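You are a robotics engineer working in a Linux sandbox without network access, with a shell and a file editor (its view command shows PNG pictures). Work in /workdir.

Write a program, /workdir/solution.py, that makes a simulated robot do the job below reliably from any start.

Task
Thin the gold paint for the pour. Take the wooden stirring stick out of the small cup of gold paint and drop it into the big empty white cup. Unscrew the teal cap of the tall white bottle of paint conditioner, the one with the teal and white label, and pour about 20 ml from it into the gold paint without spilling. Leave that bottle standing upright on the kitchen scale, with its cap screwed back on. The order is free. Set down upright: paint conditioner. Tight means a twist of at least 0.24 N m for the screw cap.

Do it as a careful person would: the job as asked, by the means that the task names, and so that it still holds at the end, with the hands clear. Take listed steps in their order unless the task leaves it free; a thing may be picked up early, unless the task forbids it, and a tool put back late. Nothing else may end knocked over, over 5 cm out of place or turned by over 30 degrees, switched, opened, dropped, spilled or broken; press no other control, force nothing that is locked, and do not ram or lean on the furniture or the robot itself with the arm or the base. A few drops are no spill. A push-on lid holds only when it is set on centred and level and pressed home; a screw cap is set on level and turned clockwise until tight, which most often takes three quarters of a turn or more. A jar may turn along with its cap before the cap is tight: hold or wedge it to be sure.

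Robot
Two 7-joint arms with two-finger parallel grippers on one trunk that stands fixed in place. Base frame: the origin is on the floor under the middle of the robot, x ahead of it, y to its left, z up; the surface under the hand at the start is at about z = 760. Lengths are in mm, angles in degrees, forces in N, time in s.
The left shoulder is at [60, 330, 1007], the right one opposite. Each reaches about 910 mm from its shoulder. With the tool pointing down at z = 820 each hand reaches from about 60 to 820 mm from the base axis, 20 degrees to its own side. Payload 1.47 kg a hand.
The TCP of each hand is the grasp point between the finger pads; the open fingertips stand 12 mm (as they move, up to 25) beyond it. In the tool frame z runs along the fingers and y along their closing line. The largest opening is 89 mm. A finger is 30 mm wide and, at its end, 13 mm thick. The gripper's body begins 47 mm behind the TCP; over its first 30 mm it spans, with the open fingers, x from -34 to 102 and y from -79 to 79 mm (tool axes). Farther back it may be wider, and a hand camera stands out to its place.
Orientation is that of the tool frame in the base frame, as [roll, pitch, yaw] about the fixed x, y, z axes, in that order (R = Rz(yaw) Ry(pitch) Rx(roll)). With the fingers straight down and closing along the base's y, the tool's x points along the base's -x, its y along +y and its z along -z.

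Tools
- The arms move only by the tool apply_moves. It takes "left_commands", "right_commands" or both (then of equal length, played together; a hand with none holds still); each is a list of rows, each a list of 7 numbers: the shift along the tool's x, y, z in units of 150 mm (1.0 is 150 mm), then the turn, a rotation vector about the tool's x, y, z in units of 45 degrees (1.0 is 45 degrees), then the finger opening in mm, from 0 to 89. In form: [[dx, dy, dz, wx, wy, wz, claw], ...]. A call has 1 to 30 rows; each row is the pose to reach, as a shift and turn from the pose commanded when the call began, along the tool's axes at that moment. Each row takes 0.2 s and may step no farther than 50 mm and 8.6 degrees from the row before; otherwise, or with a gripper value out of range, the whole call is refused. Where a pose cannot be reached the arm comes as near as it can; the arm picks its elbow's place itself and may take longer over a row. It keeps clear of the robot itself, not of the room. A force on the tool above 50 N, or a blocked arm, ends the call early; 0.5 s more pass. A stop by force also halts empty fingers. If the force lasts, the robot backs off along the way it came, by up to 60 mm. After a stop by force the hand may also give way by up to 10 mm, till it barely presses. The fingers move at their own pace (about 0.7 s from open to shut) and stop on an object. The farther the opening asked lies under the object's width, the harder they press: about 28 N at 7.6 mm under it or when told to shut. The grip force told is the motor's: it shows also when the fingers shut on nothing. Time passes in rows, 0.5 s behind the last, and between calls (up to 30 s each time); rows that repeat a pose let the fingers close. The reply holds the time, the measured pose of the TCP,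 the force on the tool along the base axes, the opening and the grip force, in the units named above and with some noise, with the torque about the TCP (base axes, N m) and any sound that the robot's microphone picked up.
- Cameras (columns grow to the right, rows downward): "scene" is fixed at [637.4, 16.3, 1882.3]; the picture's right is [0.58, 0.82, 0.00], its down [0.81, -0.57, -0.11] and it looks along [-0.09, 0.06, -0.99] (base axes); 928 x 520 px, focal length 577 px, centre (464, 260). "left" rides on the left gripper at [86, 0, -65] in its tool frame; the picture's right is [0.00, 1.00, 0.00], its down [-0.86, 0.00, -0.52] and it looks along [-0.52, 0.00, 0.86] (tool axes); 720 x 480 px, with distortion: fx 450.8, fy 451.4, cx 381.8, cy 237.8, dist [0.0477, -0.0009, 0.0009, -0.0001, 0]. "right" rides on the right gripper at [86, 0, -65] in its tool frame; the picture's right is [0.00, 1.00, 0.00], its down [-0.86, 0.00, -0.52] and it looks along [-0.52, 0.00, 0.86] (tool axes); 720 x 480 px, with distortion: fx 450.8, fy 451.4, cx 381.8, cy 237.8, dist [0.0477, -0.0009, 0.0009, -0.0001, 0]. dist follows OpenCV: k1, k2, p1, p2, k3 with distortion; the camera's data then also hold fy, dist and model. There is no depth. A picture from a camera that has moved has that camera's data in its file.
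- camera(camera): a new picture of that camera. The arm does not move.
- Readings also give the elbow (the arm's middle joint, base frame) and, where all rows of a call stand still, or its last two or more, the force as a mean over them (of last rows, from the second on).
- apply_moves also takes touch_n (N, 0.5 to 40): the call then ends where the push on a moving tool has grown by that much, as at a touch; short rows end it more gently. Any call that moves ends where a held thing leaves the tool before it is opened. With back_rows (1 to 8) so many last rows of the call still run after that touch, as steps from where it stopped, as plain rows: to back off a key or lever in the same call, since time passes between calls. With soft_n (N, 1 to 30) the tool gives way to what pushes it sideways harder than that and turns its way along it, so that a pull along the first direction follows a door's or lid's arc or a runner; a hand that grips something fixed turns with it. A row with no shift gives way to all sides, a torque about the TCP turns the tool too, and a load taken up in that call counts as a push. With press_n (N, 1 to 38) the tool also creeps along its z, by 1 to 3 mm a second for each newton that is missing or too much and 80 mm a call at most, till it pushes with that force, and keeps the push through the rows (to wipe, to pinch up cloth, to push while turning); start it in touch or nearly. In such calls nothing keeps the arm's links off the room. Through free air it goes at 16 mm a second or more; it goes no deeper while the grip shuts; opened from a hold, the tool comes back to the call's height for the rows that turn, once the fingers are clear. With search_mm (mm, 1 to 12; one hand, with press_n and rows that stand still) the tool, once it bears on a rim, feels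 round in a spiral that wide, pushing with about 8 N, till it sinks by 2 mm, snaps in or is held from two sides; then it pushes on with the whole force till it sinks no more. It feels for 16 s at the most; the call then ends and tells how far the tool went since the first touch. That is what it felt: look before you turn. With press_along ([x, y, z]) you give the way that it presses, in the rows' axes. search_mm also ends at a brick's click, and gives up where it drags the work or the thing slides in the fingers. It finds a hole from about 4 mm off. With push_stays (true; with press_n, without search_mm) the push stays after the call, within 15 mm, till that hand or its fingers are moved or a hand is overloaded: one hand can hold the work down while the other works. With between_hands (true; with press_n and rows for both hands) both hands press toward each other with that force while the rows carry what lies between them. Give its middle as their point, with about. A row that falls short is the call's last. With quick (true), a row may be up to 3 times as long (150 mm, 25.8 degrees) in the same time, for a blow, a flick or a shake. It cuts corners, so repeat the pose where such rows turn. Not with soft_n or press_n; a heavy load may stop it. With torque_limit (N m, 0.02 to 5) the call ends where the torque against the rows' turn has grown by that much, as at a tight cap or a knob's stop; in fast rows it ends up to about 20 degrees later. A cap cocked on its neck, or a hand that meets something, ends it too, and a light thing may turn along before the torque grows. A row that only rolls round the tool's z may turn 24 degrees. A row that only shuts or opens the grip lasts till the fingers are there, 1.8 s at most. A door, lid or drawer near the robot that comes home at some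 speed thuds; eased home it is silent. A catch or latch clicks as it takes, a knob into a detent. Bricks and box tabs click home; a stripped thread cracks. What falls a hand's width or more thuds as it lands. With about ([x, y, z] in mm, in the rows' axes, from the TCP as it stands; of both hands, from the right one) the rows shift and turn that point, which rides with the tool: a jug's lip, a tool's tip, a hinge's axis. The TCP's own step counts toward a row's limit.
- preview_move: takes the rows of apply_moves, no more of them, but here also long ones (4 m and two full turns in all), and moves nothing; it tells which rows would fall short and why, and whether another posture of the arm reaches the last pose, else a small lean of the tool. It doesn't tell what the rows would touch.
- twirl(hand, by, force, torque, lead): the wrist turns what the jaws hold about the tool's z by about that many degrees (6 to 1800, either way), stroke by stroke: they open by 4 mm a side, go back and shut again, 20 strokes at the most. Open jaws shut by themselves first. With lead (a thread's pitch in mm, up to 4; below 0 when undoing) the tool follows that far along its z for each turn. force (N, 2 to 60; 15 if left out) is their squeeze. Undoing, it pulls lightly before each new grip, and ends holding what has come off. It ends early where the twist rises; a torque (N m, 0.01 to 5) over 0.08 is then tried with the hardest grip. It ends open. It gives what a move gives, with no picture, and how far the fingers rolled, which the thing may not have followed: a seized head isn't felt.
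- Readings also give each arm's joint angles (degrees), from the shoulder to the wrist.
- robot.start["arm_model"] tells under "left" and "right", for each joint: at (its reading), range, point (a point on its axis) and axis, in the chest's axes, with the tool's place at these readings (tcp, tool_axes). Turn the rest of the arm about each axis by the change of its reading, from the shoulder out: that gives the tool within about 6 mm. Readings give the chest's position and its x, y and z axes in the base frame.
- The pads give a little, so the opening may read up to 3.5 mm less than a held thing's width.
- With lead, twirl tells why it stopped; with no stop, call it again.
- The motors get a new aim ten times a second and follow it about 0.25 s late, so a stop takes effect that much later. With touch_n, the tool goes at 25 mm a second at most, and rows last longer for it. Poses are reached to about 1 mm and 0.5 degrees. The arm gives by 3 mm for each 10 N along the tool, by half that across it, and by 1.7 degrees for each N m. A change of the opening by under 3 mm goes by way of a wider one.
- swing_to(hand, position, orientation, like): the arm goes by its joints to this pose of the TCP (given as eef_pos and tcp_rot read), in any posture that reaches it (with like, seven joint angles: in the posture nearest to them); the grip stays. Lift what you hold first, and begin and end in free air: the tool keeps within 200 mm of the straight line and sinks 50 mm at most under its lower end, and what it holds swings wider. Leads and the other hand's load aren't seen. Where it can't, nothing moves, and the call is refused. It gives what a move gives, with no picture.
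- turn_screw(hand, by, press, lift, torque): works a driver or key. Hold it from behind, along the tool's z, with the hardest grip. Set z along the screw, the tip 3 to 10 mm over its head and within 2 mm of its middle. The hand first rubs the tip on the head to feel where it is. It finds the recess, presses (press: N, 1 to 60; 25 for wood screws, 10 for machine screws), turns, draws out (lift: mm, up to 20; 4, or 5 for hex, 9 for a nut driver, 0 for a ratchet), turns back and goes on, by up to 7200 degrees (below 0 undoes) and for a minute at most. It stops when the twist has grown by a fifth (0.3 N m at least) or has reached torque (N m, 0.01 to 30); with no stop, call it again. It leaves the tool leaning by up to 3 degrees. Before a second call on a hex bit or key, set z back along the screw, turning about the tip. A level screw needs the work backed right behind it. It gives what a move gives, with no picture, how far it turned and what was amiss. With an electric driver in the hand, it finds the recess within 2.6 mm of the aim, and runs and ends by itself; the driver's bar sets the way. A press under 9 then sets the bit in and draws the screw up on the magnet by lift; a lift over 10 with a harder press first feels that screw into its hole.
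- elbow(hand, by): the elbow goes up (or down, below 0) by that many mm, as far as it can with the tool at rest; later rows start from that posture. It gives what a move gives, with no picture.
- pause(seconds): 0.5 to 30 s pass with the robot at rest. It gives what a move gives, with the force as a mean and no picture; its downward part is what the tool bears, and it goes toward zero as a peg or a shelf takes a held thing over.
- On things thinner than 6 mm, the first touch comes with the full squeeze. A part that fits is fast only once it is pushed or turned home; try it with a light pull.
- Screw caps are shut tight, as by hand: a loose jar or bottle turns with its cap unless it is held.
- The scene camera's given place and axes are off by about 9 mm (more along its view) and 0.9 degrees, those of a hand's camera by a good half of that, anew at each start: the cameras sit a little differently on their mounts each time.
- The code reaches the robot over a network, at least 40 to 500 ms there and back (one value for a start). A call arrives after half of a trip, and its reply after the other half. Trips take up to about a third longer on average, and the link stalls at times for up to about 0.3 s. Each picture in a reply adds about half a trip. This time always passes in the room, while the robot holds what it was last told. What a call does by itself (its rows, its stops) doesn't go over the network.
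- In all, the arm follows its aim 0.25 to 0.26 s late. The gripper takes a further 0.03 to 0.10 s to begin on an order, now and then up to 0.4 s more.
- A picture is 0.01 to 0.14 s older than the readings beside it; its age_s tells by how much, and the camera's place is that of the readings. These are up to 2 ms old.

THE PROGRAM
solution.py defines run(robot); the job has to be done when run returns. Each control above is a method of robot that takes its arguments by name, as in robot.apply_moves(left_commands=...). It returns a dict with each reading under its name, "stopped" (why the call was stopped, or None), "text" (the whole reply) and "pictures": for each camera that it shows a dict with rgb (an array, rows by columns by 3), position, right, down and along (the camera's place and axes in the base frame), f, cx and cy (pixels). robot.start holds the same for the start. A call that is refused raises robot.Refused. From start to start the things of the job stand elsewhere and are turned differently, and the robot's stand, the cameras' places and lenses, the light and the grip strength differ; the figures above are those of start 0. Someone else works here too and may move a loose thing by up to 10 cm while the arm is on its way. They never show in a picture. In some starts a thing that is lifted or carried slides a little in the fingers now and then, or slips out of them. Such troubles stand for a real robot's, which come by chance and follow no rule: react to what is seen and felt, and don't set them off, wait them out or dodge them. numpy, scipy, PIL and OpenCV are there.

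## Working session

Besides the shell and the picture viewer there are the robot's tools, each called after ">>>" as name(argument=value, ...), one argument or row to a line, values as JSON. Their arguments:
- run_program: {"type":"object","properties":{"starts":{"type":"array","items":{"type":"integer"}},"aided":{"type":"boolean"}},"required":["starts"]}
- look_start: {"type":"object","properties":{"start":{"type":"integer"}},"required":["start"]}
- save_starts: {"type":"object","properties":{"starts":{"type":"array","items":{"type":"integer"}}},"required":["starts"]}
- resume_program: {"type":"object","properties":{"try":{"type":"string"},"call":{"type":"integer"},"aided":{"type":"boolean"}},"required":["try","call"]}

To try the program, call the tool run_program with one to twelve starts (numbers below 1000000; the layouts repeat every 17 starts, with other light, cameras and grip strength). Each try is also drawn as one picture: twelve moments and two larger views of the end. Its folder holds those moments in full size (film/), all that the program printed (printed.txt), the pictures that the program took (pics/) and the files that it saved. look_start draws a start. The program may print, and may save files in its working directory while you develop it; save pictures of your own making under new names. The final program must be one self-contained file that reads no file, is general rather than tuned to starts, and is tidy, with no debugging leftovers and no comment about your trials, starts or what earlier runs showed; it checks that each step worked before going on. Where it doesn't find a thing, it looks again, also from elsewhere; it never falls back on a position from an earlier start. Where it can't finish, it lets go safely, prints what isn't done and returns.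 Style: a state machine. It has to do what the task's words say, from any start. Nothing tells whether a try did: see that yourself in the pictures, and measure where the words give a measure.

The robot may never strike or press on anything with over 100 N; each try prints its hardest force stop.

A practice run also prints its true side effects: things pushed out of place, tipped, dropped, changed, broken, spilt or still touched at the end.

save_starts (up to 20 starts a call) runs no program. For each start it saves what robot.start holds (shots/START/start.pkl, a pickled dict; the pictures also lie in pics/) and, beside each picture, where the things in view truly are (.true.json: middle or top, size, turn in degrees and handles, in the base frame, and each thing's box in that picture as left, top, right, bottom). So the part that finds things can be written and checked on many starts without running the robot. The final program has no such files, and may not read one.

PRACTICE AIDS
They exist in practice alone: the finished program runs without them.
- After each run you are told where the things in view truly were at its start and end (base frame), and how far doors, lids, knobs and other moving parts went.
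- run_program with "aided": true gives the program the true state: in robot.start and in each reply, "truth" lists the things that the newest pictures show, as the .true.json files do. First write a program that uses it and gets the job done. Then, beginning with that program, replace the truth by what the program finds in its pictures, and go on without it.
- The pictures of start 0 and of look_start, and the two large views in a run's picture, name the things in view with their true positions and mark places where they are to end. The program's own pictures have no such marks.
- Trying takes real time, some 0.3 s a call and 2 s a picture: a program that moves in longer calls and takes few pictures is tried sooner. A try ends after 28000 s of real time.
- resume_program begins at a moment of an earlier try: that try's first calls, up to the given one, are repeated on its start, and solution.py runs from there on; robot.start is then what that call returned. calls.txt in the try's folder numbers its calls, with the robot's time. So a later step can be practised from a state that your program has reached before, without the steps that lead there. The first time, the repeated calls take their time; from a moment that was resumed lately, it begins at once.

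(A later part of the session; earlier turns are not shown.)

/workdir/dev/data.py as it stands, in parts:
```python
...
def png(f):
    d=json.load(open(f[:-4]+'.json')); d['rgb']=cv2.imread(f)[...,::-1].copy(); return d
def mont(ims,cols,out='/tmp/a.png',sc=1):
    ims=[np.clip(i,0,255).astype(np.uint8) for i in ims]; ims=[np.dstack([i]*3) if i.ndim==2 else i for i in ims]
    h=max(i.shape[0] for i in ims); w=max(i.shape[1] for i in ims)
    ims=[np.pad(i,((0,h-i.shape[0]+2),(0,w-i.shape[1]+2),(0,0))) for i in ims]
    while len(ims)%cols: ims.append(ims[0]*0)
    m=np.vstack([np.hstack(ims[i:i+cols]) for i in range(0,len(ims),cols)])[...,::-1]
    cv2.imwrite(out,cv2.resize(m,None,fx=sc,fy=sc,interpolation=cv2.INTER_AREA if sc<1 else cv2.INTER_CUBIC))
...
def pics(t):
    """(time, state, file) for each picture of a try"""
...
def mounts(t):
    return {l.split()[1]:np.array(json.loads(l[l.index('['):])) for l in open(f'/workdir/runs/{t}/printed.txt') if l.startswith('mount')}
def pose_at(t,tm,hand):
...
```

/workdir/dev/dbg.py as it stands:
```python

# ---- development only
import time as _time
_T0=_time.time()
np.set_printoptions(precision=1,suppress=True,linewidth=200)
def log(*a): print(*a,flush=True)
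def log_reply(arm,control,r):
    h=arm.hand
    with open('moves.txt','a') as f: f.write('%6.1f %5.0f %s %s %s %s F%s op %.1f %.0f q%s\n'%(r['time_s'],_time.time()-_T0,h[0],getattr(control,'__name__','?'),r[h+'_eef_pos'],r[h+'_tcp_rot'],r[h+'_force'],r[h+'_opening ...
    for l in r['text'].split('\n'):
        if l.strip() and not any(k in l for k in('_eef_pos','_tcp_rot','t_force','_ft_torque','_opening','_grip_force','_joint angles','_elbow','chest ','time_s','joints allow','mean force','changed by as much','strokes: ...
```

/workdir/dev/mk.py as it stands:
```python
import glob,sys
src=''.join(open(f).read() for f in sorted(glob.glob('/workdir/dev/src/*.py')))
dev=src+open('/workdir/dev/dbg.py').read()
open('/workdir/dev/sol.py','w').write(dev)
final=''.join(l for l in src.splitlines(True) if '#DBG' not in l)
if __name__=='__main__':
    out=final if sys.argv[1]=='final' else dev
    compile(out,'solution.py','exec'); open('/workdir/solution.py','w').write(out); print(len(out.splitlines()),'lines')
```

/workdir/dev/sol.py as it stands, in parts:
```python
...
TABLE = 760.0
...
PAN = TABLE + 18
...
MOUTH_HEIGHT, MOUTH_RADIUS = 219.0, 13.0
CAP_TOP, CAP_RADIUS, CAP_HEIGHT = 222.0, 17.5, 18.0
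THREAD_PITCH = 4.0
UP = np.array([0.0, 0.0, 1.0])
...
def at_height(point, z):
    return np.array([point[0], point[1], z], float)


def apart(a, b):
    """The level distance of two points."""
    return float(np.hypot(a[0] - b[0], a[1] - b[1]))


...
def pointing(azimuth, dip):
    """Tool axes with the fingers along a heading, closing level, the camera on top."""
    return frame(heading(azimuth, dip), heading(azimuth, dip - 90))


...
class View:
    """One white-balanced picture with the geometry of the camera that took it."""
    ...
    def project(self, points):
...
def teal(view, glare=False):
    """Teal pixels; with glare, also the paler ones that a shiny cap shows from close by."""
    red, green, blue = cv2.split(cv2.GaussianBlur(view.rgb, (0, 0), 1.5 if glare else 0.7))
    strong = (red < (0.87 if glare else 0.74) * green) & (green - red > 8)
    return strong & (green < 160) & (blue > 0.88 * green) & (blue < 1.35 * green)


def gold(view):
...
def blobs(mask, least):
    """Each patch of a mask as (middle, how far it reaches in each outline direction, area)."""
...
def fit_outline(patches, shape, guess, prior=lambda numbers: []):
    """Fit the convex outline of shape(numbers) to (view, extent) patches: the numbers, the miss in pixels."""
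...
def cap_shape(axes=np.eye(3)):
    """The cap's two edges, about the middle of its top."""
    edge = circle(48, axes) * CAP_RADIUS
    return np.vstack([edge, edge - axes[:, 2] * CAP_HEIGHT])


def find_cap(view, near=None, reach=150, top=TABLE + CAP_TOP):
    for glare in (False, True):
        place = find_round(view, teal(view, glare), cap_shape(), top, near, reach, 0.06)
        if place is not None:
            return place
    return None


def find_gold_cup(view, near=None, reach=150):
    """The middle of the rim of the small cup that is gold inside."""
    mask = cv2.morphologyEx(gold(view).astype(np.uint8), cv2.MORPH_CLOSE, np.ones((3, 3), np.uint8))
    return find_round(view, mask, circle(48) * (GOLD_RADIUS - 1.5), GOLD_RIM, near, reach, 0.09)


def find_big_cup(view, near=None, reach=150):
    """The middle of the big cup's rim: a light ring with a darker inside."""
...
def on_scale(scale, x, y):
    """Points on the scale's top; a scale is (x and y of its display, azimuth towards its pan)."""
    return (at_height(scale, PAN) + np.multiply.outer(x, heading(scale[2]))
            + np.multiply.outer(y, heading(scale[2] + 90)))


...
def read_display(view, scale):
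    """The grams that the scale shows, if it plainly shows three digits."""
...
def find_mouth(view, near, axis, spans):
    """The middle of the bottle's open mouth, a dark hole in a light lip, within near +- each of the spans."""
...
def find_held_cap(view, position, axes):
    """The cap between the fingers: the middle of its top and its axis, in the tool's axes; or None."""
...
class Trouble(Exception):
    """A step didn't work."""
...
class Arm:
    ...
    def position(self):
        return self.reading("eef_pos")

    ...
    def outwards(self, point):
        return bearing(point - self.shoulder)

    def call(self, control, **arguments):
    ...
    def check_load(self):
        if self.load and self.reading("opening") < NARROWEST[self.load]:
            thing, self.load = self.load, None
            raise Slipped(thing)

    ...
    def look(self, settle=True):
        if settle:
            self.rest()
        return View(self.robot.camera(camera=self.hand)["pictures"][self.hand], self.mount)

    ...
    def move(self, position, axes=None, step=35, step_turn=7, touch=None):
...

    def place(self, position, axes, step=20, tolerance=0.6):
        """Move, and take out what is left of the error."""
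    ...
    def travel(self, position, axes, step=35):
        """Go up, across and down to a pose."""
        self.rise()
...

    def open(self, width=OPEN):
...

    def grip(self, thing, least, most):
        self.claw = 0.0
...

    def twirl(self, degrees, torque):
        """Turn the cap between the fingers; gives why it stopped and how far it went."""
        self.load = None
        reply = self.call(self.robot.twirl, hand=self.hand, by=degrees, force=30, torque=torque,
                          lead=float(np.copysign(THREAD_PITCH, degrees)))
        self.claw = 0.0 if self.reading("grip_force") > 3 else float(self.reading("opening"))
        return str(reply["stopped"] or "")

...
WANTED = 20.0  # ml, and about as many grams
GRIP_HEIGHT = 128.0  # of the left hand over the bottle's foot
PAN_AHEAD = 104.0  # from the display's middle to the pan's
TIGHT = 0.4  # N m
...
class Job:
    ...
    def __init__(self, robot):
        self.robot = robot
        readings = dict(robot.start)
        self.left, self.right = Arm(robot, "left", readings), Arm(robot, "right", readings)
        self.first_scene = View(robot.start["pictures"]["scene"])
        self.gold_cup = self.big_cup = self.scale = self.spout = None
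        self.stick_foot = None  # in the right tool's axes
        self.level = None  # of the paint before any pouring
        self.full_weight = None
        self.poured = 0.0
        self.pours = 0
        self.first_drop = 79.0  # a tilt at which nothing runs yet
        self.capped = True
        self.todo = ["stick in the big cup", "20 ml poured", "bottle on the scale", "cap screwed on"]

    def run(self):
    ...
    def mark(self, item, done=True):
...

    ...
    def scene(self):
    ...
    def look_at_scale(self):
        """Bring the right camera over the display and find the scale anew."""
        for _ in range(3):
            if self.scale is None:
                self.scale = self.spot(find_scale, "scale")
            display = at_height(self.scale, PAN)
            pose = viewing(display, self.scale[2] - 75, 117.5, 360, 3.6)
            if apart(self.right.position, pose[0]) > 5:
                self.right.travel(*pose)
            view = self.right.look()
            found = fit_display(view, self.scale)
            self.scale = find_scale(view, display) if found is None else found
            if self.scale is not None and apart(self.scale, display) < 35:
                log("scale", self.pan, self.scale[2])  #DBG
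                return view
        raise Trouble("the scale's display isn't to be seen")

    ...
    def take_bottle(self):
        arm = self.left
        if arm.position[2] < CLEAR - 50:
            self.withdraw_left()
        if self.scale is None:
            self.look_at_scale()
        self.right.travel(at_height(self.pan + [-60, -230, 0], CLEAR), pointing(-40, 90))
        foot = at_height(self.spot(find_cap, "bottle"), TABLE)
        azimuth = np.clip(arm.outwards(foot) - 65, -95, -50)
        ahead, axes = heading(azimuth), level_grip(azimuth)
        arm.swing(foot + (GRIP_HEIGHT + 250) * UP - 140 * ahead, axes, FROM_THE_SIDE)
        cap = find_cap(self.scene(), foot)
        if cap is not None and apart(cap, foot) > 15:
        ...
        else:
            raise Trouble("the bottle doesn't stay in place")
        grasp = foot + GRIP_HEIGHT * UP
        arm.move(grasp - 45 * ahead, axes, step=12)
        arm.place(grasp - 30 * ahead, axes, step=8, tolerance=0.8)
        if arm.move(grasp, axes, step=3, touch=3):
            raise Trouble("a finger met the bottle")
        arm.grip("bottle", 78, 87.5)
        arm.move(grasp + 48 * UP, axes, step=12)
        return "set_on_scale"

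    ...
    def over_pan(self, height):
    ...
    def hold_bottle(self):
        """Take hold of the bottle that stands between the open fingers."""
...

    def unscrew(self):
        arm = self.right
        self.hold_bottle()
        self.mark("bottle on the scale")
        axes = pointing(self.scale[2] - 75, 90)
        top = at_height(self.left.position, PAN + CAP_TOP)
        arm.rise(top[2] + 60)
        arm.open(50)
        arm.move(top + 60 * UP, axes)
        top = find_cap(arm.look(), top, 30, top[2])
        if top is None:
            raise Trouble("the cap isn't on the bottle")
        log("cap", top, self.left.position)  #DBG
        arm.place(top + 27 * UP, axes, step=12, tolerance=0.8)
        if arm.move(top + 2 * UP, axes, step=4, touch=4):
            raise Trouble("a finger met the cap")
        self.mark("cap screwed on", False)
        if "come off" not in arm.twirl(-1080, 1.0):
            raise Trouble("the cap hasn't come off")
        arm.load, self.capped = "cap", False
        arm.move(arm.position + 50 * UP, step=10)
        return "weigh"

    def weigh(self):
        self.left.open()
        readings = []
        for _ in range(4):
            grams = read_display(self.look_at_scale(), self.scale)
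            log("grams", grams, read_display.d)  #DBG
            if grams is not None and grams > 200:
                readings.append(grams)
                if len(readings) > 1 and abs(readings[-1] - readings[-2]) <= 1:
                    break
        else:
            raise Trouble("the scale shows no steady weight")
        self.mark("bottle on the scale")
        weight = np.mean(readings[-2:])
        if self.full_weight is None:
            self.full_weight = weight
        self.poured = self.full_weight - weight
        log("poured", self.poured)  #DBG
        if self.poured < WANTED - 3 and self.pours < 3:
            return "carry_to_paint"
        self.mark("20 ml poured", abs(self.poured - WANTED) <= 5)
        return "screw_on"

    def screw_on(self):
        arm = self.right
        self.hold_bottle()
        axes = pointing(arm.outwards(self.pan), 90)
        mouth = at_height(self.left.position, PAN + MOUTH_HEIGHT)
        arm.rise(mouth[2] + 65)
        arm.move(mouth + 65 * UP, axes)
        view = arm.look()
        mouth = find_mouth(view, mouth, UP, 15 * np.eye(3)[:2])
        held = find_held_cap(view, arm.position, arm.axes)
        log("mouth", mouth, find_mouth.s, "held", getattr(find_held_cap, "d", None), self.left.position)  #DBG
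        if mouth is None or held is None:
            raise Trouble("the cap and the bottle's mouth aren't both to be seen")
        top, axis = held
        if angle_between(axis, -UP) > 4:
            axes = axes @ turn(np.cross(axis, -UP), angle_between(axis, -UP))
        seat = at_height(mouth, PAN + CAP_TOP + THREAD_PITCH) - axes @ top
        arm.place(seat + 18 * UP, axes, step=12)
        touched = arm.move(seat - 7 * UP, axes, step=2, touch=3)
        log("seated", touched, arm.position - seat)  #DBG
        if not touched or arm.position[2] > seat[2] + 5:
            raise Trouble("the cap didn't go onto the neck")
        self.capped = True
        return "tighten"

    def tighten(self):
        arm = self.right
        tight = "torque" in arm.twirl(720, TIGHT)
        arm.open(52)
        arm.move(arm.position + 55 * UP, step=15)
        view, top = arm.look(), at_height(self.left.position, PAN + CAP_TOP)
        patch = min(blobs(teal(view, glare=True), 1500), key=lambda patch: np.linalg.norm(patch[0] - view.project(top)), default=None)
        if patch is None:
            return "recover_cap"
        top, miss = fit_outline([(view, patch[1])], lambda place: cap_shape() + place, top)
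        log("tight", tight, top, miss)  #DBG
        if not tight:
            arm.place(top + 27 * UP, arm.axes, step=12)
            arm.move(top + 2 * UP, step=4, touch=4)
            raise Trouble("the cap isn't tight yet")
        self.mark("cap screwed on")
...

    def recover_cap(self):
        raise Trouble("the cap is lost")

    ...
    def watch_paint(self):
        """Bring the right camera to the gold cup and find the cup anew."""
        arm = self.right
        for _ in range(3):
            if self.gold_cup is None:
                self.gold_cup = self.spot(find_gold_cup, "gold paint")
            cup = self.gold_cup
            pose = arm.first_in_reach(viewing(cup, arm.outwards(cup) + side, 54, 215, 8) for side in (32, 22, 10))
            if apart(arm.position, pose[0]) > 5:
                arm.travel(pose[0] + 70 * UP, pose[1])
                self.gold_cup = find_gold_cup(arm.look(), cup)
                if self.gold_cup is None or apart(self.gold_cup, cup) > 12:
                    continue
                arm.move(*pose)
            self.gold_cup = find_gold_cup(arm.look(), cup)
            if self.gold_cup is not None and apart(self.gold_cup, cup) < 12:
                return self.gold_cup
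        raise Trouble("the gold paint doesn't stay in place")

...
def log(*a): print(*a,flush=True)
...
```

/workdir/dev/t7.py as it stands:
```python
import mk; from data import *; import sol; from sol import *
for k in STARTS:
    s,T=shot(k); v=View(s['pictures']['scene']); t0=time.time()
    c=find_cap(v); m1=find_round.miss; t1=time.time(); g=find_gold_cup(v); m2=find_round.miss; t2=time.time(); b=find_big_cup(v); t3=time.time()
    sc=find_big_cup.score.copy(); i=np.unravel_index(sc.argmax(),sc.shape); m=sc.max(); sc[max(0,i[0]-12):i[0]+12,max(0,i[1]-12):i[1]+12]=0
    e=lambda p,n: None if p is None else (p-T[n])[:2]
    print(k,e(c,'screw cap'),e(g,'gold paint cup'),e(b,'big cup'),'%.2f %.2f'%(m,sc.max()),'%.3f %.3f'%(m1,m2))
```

View /tmp/a.png

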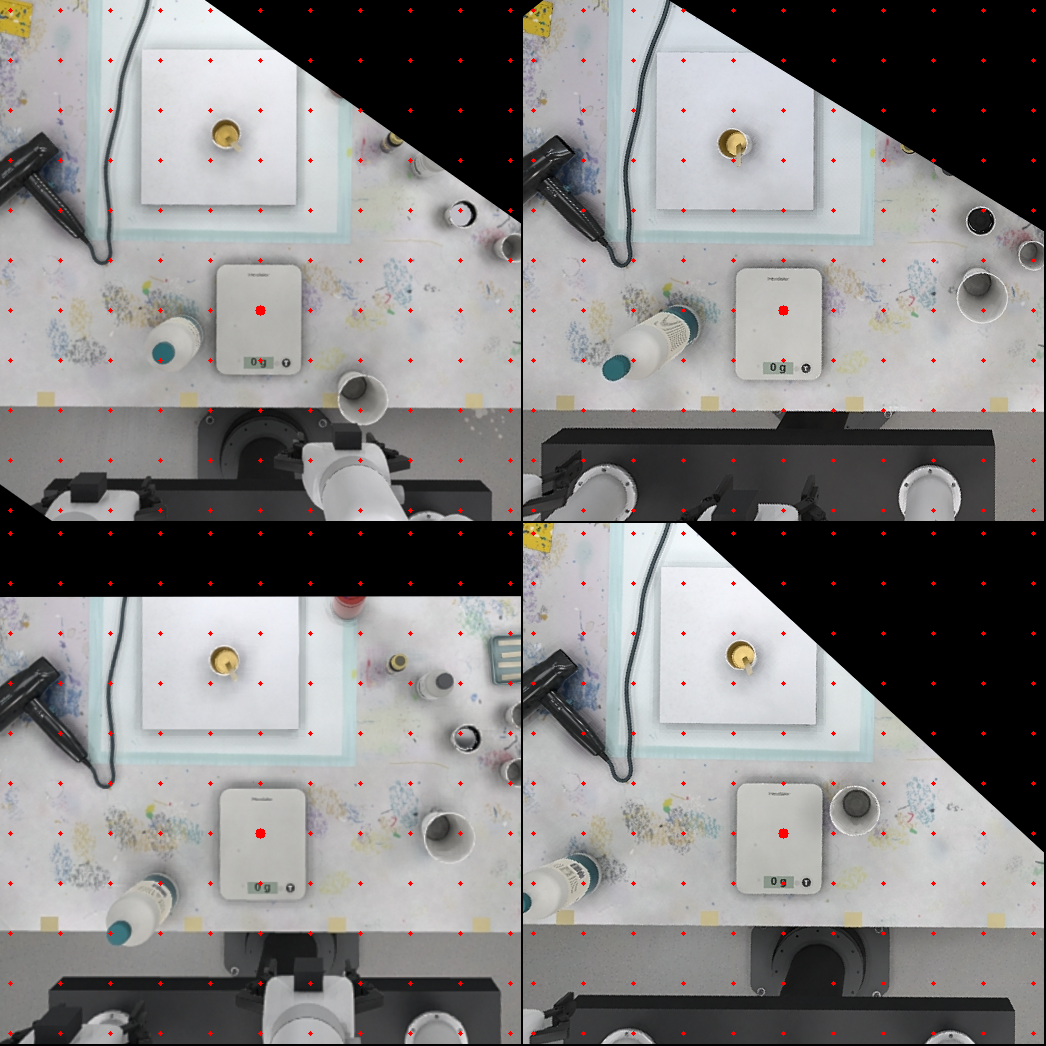

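```bash
cd /workdir/dev && python3 - <<'E'
import re
p='src/d_job.py'; s=open(p).read()
a=s.index("    def unscrew(self):"); b=s.index("    def weigh(self):")
s=s[:a]+'''    def over_cap(self, top):
        """Look down on the cap, wherever it is on the level of this top, until the hand is over it."""
        arm = self.right
        arm.open(52)
        for _ in range(4):
            axes = pointing(arm.outwards(top), 90)
            if apart(arm.position, top) > 30:
                arm.travel(top + 60 * UP, axes)
            else:
                arm.move(top + 60 * UP, axes, step=20)
            view = arm.look()
            before, top = top, find_cap(view, top, 130, top[2])
            log("cap", top, None if top is None else cap_height(view, top))  #DBG
            if top is None:
                break
            if apart(top, before) < 12:
                return top, axes, view
        raise Trouble("the cap isn't where it was")

    def reach_cap(self, top, axes, depth):
        arm = self.right
        arm.place(top + 28 * UP, axes, step=12, tolerance=0.8)
        if arm.move(top + depth * UP, axes, step=4, touch=4):
            raise Trouble("a finger met something at the cap")

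    def unscrew(self):
        arm = self.right
        self.hold_bottle()
        self.mark("bottle on the scale")
        top, axes, view = self.over_cap(at_height(self.left.position, PAN + CAP_TOP))
        self.tight_height = self.tight_height or cap_height(view, top)
        self.reach_cap(top, axes, 3)
        self.mark("cap screwed on", False)
        if "come off" not in arm.twirl(-1080, 1.0):
            raise Trouble("the cap hasn't come off")
        arm.load, self.capped = "cap", False
        return "put_cap_down"

    def free_spot(self):
        """A place on the table to the right of the scale, away from the big cup."""
        rim = find_big_cup(self.scene(), self.big_cup)
        self.big_cup = self.big_cup if rim is None else rim
        spots = [at_height(on_scale(self.scale, PAN_AHEAD + x, y), TABLE)
                 for x in range(-130, 111, 20) for y in range(-160, -421, -20) if x < 40 or y > -320]
        return max(spots, key=lambda spot: min(apart(spot, self.big_cup), 200) - 0.2 * apart(spot, self.pan))

    def put_cap_down(self):
        arm = self.right
        if apart(arm.position, self.pan) < 60:
            arm.move(arm.position + 30 * UP, step=8)
        spot = self.free_spot()
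        axes = pointing(arm.outwards(spot), 90)
        arm.travel(spot + 50 * UP, axes)
        if not arm.move(spot + 14 * UP, axes, step=2.5, touch=3):
            raise Trouble("the cap didn't meet the table")
        log("cap down", arm.position)  #DBG
        arm.open(52)
        self.cap = spot + CAP_HEIGHT * UP
        arm.move(self.cap + 60 * UP, step=20)
        return "weigh"

    def take_cap(self):
        arm = self.right
        self.cap, axes, _ = self.over_cap(self.cap)
        self.reach_cap(self.cap, axes, 7.5)
        arm.grip("cap", 30, 40)
        self.cap_in_hand = arm.axes.T @ (self.cap - arm.position) * [1, 0, 1]
        return "screw_on"

'''+s[b:]
s=s.replace('''        self.mark("20 ml poured", abs(self.poured - WANTED) <= 5)
        return "screw_on"''','''        self.mark("20 ml poured", abs(self.poured - WANTED) <= 5)
        return "take_cap"''')
a=s.index("    def screw_on(self):"); b=s.index("    def recover_cap(self):")
s=s[:a]+'''    def screw_on(self):
        arm = self.right
        self.hold_bottle()
        mouth = at_height(self.left.position, PAN + MOUTH_HEIGHT)
        axes = pointing(arm.outwards(mouth), 90)
        arm.travel(mouth + 70 * UP, axes)
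        view = arm.look()
        mouth = find_mouth(view, mouth, UP, 15 * np.eye(3)[:2])
        held = find_held_cap(view, arm.position, arm.axes)
        log("mouth", mouth, find_mouth.s, "held", getattr(find_held_cap, "d", None), self.cap_in_hand, self.left.position)  #DBG
        if mouth is None:
            raise Trouble("the bottle's mouth isn't to be seen")
        top = self.cap_in_hand
        if held is not None and np.linalg.norm(held[0] - top) > 4:
            top = held[0] * [1, 0, 1]
        top = top + [2.0, 0, 0]  #DBG
        seat = at_height(mouth, PAN + CAP_TOP + THREAD_PITCH) - axes @ top
        arm.place(seat + 18 * UP, axes, step=12)
        touched = arm.move(seat - 7 * UP, axes, step=2, touch=3)
        log("touched", touched, arm.position - seat)  #DBG
        if touched and arm.position[2] > seat[2] + 4:
            arm.feel_in()
            log("felt in", arm.position - seat)  #DBG
        if not touched or arm.position[2] > seat[2] + 4:
            raise Trouble("the cap didn't go onto the neck")
        self.capped = True
        return "tighten"

    def tighten(self):
        arm = self.right
        tight = "torque" in arm.twirl(720, TIGHT)
        top, axes, view = self.over_cap(at_height(arm.position, PAN + CAP_TOP))
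        log("tight", tight, cap_height(view, top), self.tight_height)  #DBG
        if not tight:
            self.reach_cap(top, axes, 3)
            raise Trouble("the cap isn't tight yet")
        self.mark("cap screwed on")
        return "clear_hands"

'''+s[b:]
s=s.replace("54, 215, 8)","54, 215, -1)")
s=s.replace('''        self.first_scene = View(robot.start["pictures"]["scene"])
''','')
s=s.replace('''        self.capped = True
        self.todo''','''        self.capped = True
        self.cap = self.cap_in_hand = self.tight_height = None
        self.todo''')
s=s.replace('''        log("grams", grams, read_display.d)''','''        log("grams", grams)''')
s=s.replace('''                log("scale", self.pan, self.scale[2])  #DBG\n''','')
s=s.replace('''        arm.move(grasp + 48 * UP, axes, step=12)
        return "set_on_scale"''','''        return "set_on_scale"''')
s=s.replace('''        arm = self.left
        arm.move(*self.over_pan(max(30''','''        arm = self.left
        if arm.position[2] < PAN + GRIP_HEIGHT + 20:
            arm.move(at_height(arm.position, PAN + GRIP_HEIGHT + 30), step=12)
        arm.move(*self.over_pan(max(30''')
open(p,'w').write(s)

p='src/c_arm.py'; s=open(p).read()
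s=s.replace('''    def twirl(self''','''    def feel_in(self):
        """Feel round, pressing lightly, until the held cap sinks onto what it bears on."""
        self.call(self.robot.apply_moves, **{f"{self.hand}_commands": [[0, 0, 0, 0, 0, 0, self.claw]] * 4},
                  press_n=8, search_mm=5)
        self.check_load()

    def twirl(self''')
open(p,'w').write(s)

p='src/b_vision.py'; s=open(p).read()
s=s.replace('''    strong = (red < (0.87 if glare else 0.74) * green) & (green - red > 8)
''','''    strong = (red < (0.87 if glare else 0.74) * green) & (green - red > 8)
    if glare:
        strong |= (green - red > 7) & (blue - red > 11) & (green < 120)
''')
s=s.replace('''def find_gold_cup(''','''def cap_height(view, top):
    """The height of the top of a cap that is seen from close by."""
    extent = min(blobs(teal(view, glare=True), 25), key=lambda patch: np.linalg.norm(patch[0] - view.project(top)))[1]
    return fit_outline([(view, extent)], lambda place: cap_shape() + place, top)[0][2]


def find_gold_cup(''')
open(p,'w').write(s)
E
cat > t8.py <<'E'
from data import *
import mk, sol
from sol import *
ims=[]
for s in (0,13,3,14):
    t=f'010_start{s}'; P=pics(t); M=mounts(t)
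    for tm,st,f in P:
        v=View(png(f),M['right']); 
        if st in('unscrew','tighten'):
            p,R=pose_at(t,tm,'right'); top=find_cap(v,at_height(p,1000),30,1000); print(s,st,top,cap_height(v,top)); ims.append(np.dstack([teal(v,True)*255]*3)*0.4+v.rgb*0.6)
        if st in ('weigh','screw_on','pour') and (s in(3,14) or tm<290):
            p,R=pose_at(t,tm,'right'); find_held_cap(v,p,R); print('   ',s,tm,st,find_held_cap.d[0],round(find_held_cap.d[1],1))
            if st=='screw_on': ims.append(np.dstack([teal(v,True)*255]*3)*0.4+v.rgb*0.6)
mont(ims,3,sc=0.6)
E
python3 t8.py
```

```text
0 unscrew [ 536.5   18.8 1000. ] 1001.6187912970692
    0 184.4 weigh [-0.1  1.4 -2.5  0.2] 0.8
    0 186.2 weigh [-0.1  1.4 -2.5  0.3] 0.8
    0 214.6 pour [-0.8 -0.2 -0.8  0.4] 1.0
    0 244.1 weigh [-0.4  1.2 -2.7  1. ] 1.0
    0 245.9 weigh [-0.4  1.2 -2.5  0.5] 0.8
    0 273.5 pour [-0.9 -0.1 -0.7  0.2] 1.1
13 unscrew [ 488.9  -82.5 1000. ] 1001.8352359730162
    13 174.7 weigh [ 2.   0.4 -3.8  2.9] 1.0
    13 176.5 weigh [ 2.1  0.3 -3.9  3.1] 1.0
    13 204.5 pour [-0.9  0.4 -6.2  0.5] 0.9
    13 232.5 weigh [  1.5   0.3 -11.    2.2] 0.7
    13 234.4 weigh [  1.4   0.4 -11.    2.7] 1.0
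    13 263.9 pour [ -1.3   0.3 -13.5  14. ] 2.1
3 unscrew [ 440.2  -27.4 1000. ] 1001.110333157284
    3 176.0 weigh [-1.2 -1.   0.1  2.5] 1.2
    3 177.9 weigh [-1.2 -0.9  0.3  2. ] 1.1
    3 205.2 pour [-0.6 -0.6  3.3  1.3] 0.5
    3 233.2 weigh [-0.9 -1.5 -0.4  2.2] 1.3
    3 234.9 weigh [-1.7 -1.2  0.6  1.2] 0.9
    3 262.1 pour [-0.6 -0.9  3.4  0.9] 0.6
    3 289.3 weigh [-1.8 -1.1  0.6  1.4] 1.0
    3 291.0 weigh [-1.8 -1.1  0.6  1.2] 1.0
    3 319.1 pour [-1.1 -0.2  3.5  0.8] 0.4
    3 348.4 weigh [-1.7 -1.1  0.3  1.6] 1.0
    3 350.2 weigh [-1.9 -1.1  0.5  1.4] 1.1
    3 358.3 screw_on [-1.2 -1.1  1.3  0.3] 0.8
3 tighten [ 440.7  -29.3 1000. ] 1001.6757565490954
14 unscrew [ 538.8   17.4 1000. ] 1001.7712034627259
    14 179.8 weigh [ 0.6  0.6 -0.5  1.1] 1.0
    14 181.4 weigh [ 0.8  0.6 -0.4  1. ] 1.0
    14 207.1 pour [ 0.7 -0.5  2.7  0.1] 0.5
    14 233.4 weigh [ 1.   0.6 -0.7  1.5] 1.0
    14 234.9 weigh [ 0.9  0.6 -0.6  1. ] 1.2
    14 260.3 pour [ 0.5 -0.5  2.8  0.1] 0.4
    14 286.7 weigh [ 0.5  0.7 -0.6  1.1] 1.1
    14 288.2 weigh [ 3.7 -0.1 -4.5  7. ] 2.3
    14 314.9 pour [ 0.2 -0.4  2.7  0.3] 0.6
    14 341.7 weigh [ 1.9  0.2 -3.1  4.1] 1.7
    14 343.2 weigh [ 0.9  0.5 -1.9  2.1] 1.4
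    14 351.0 screw_on [ 0.3 -0.5  1.1 -1.2] 0.7
    14 360.6 screw_on [ 0.3 -0.7  0.5 -0.9] 0.8
14 tighten [ 540.9   17.4 1000. ] 1002.5237419449951
```

View /tmp/a.png

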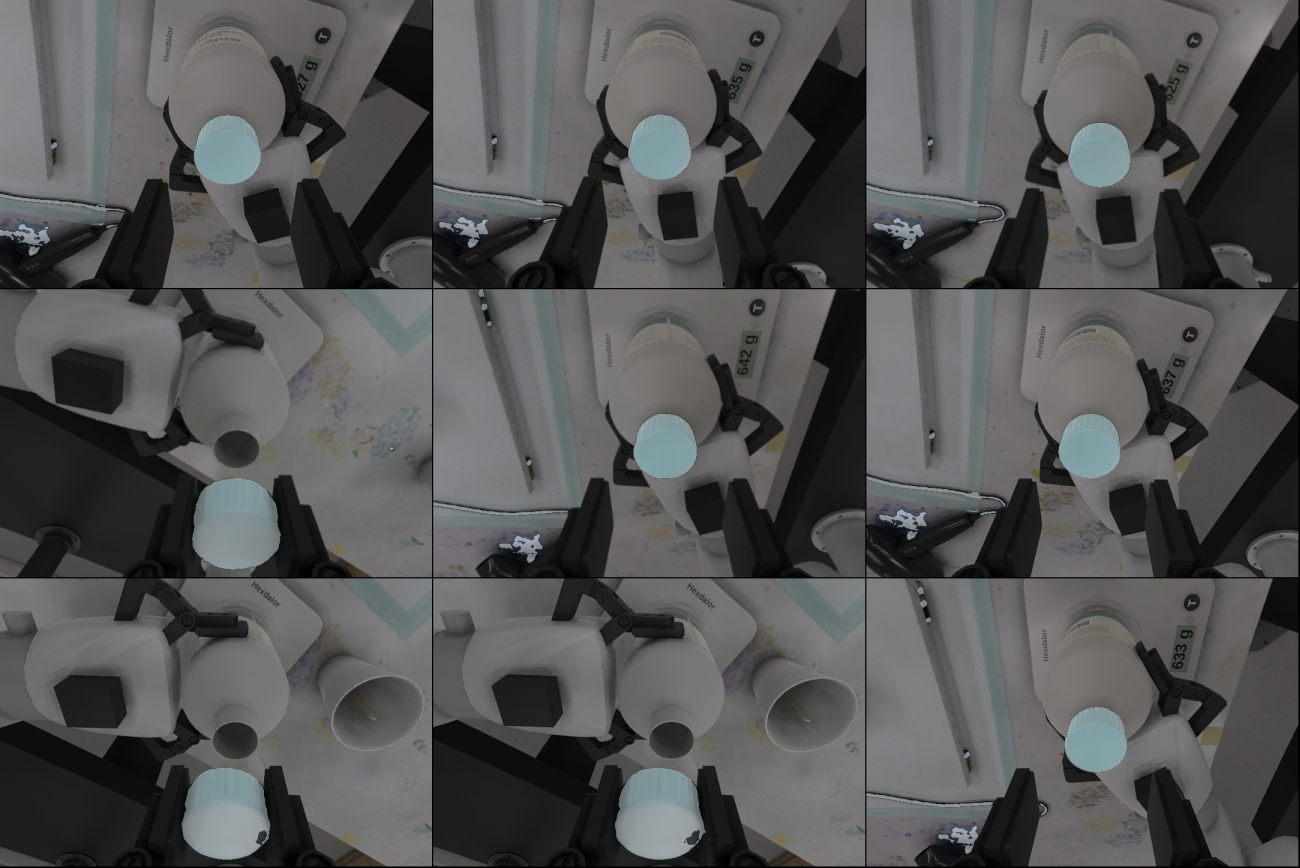

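```bash
cd /workdir/dev && python3 mk.py dev && timeout 500 python3 t7.py 2>&1 | tail -12 | cut -c1-200
```

```text
1318 lines
108 [-12.7  11.1] [-9.9  7.6] [-12.   9.] 0.89 0.52 0.013 0.011
109 [-12.2  13.2] [-13.6  11.1] [-16.  14.] 0.77 0.53 0.020 0.018
110 [-5.7 -7.6] [  0.3 -11.4] [ -7. -20.] 0.72 0.57 0.017 0.017
111 [11.1 -8.5] [ 15.3 -10.8] [ 12. -13.] 0.78 0.56 0.012 0.022
112 [ 16.4 -21.1] [  7.3 -17.7] [  8. -14.] 0.94 0.52 0.024 0.012
113 [9.4 8.3] [14.5 12. ] [18. 14.] 0.75 0.52 0.018 0.012
114 [-4.4 11.8] [-5.6 12.7] [-4. 11.] 0.95 0.51 0.026 0.011
115 [ 16.3 -14.8] [ 14.3 -15.3] [ 10. -12.] 1.00 0.52 0.023 0.020
116 [ 5.2 -5.2] [18.6 -6.3] [ 16. -13.] 0.86 0.57 0.013 0.022
117 [-8.7 -4.5] [-9.6 -7.2] [-10.  -6.] 1.00 0.54 0.017 0.017
118 [-11.   -3.2] [-8.3  4.8] [-4. -2.] 0.91 0.50 0.012 0.012
119 [ 7.3 18.4] [ 6.7 18.5] [ 7. 21.] 1.00 0.53 0.015 0.012
```

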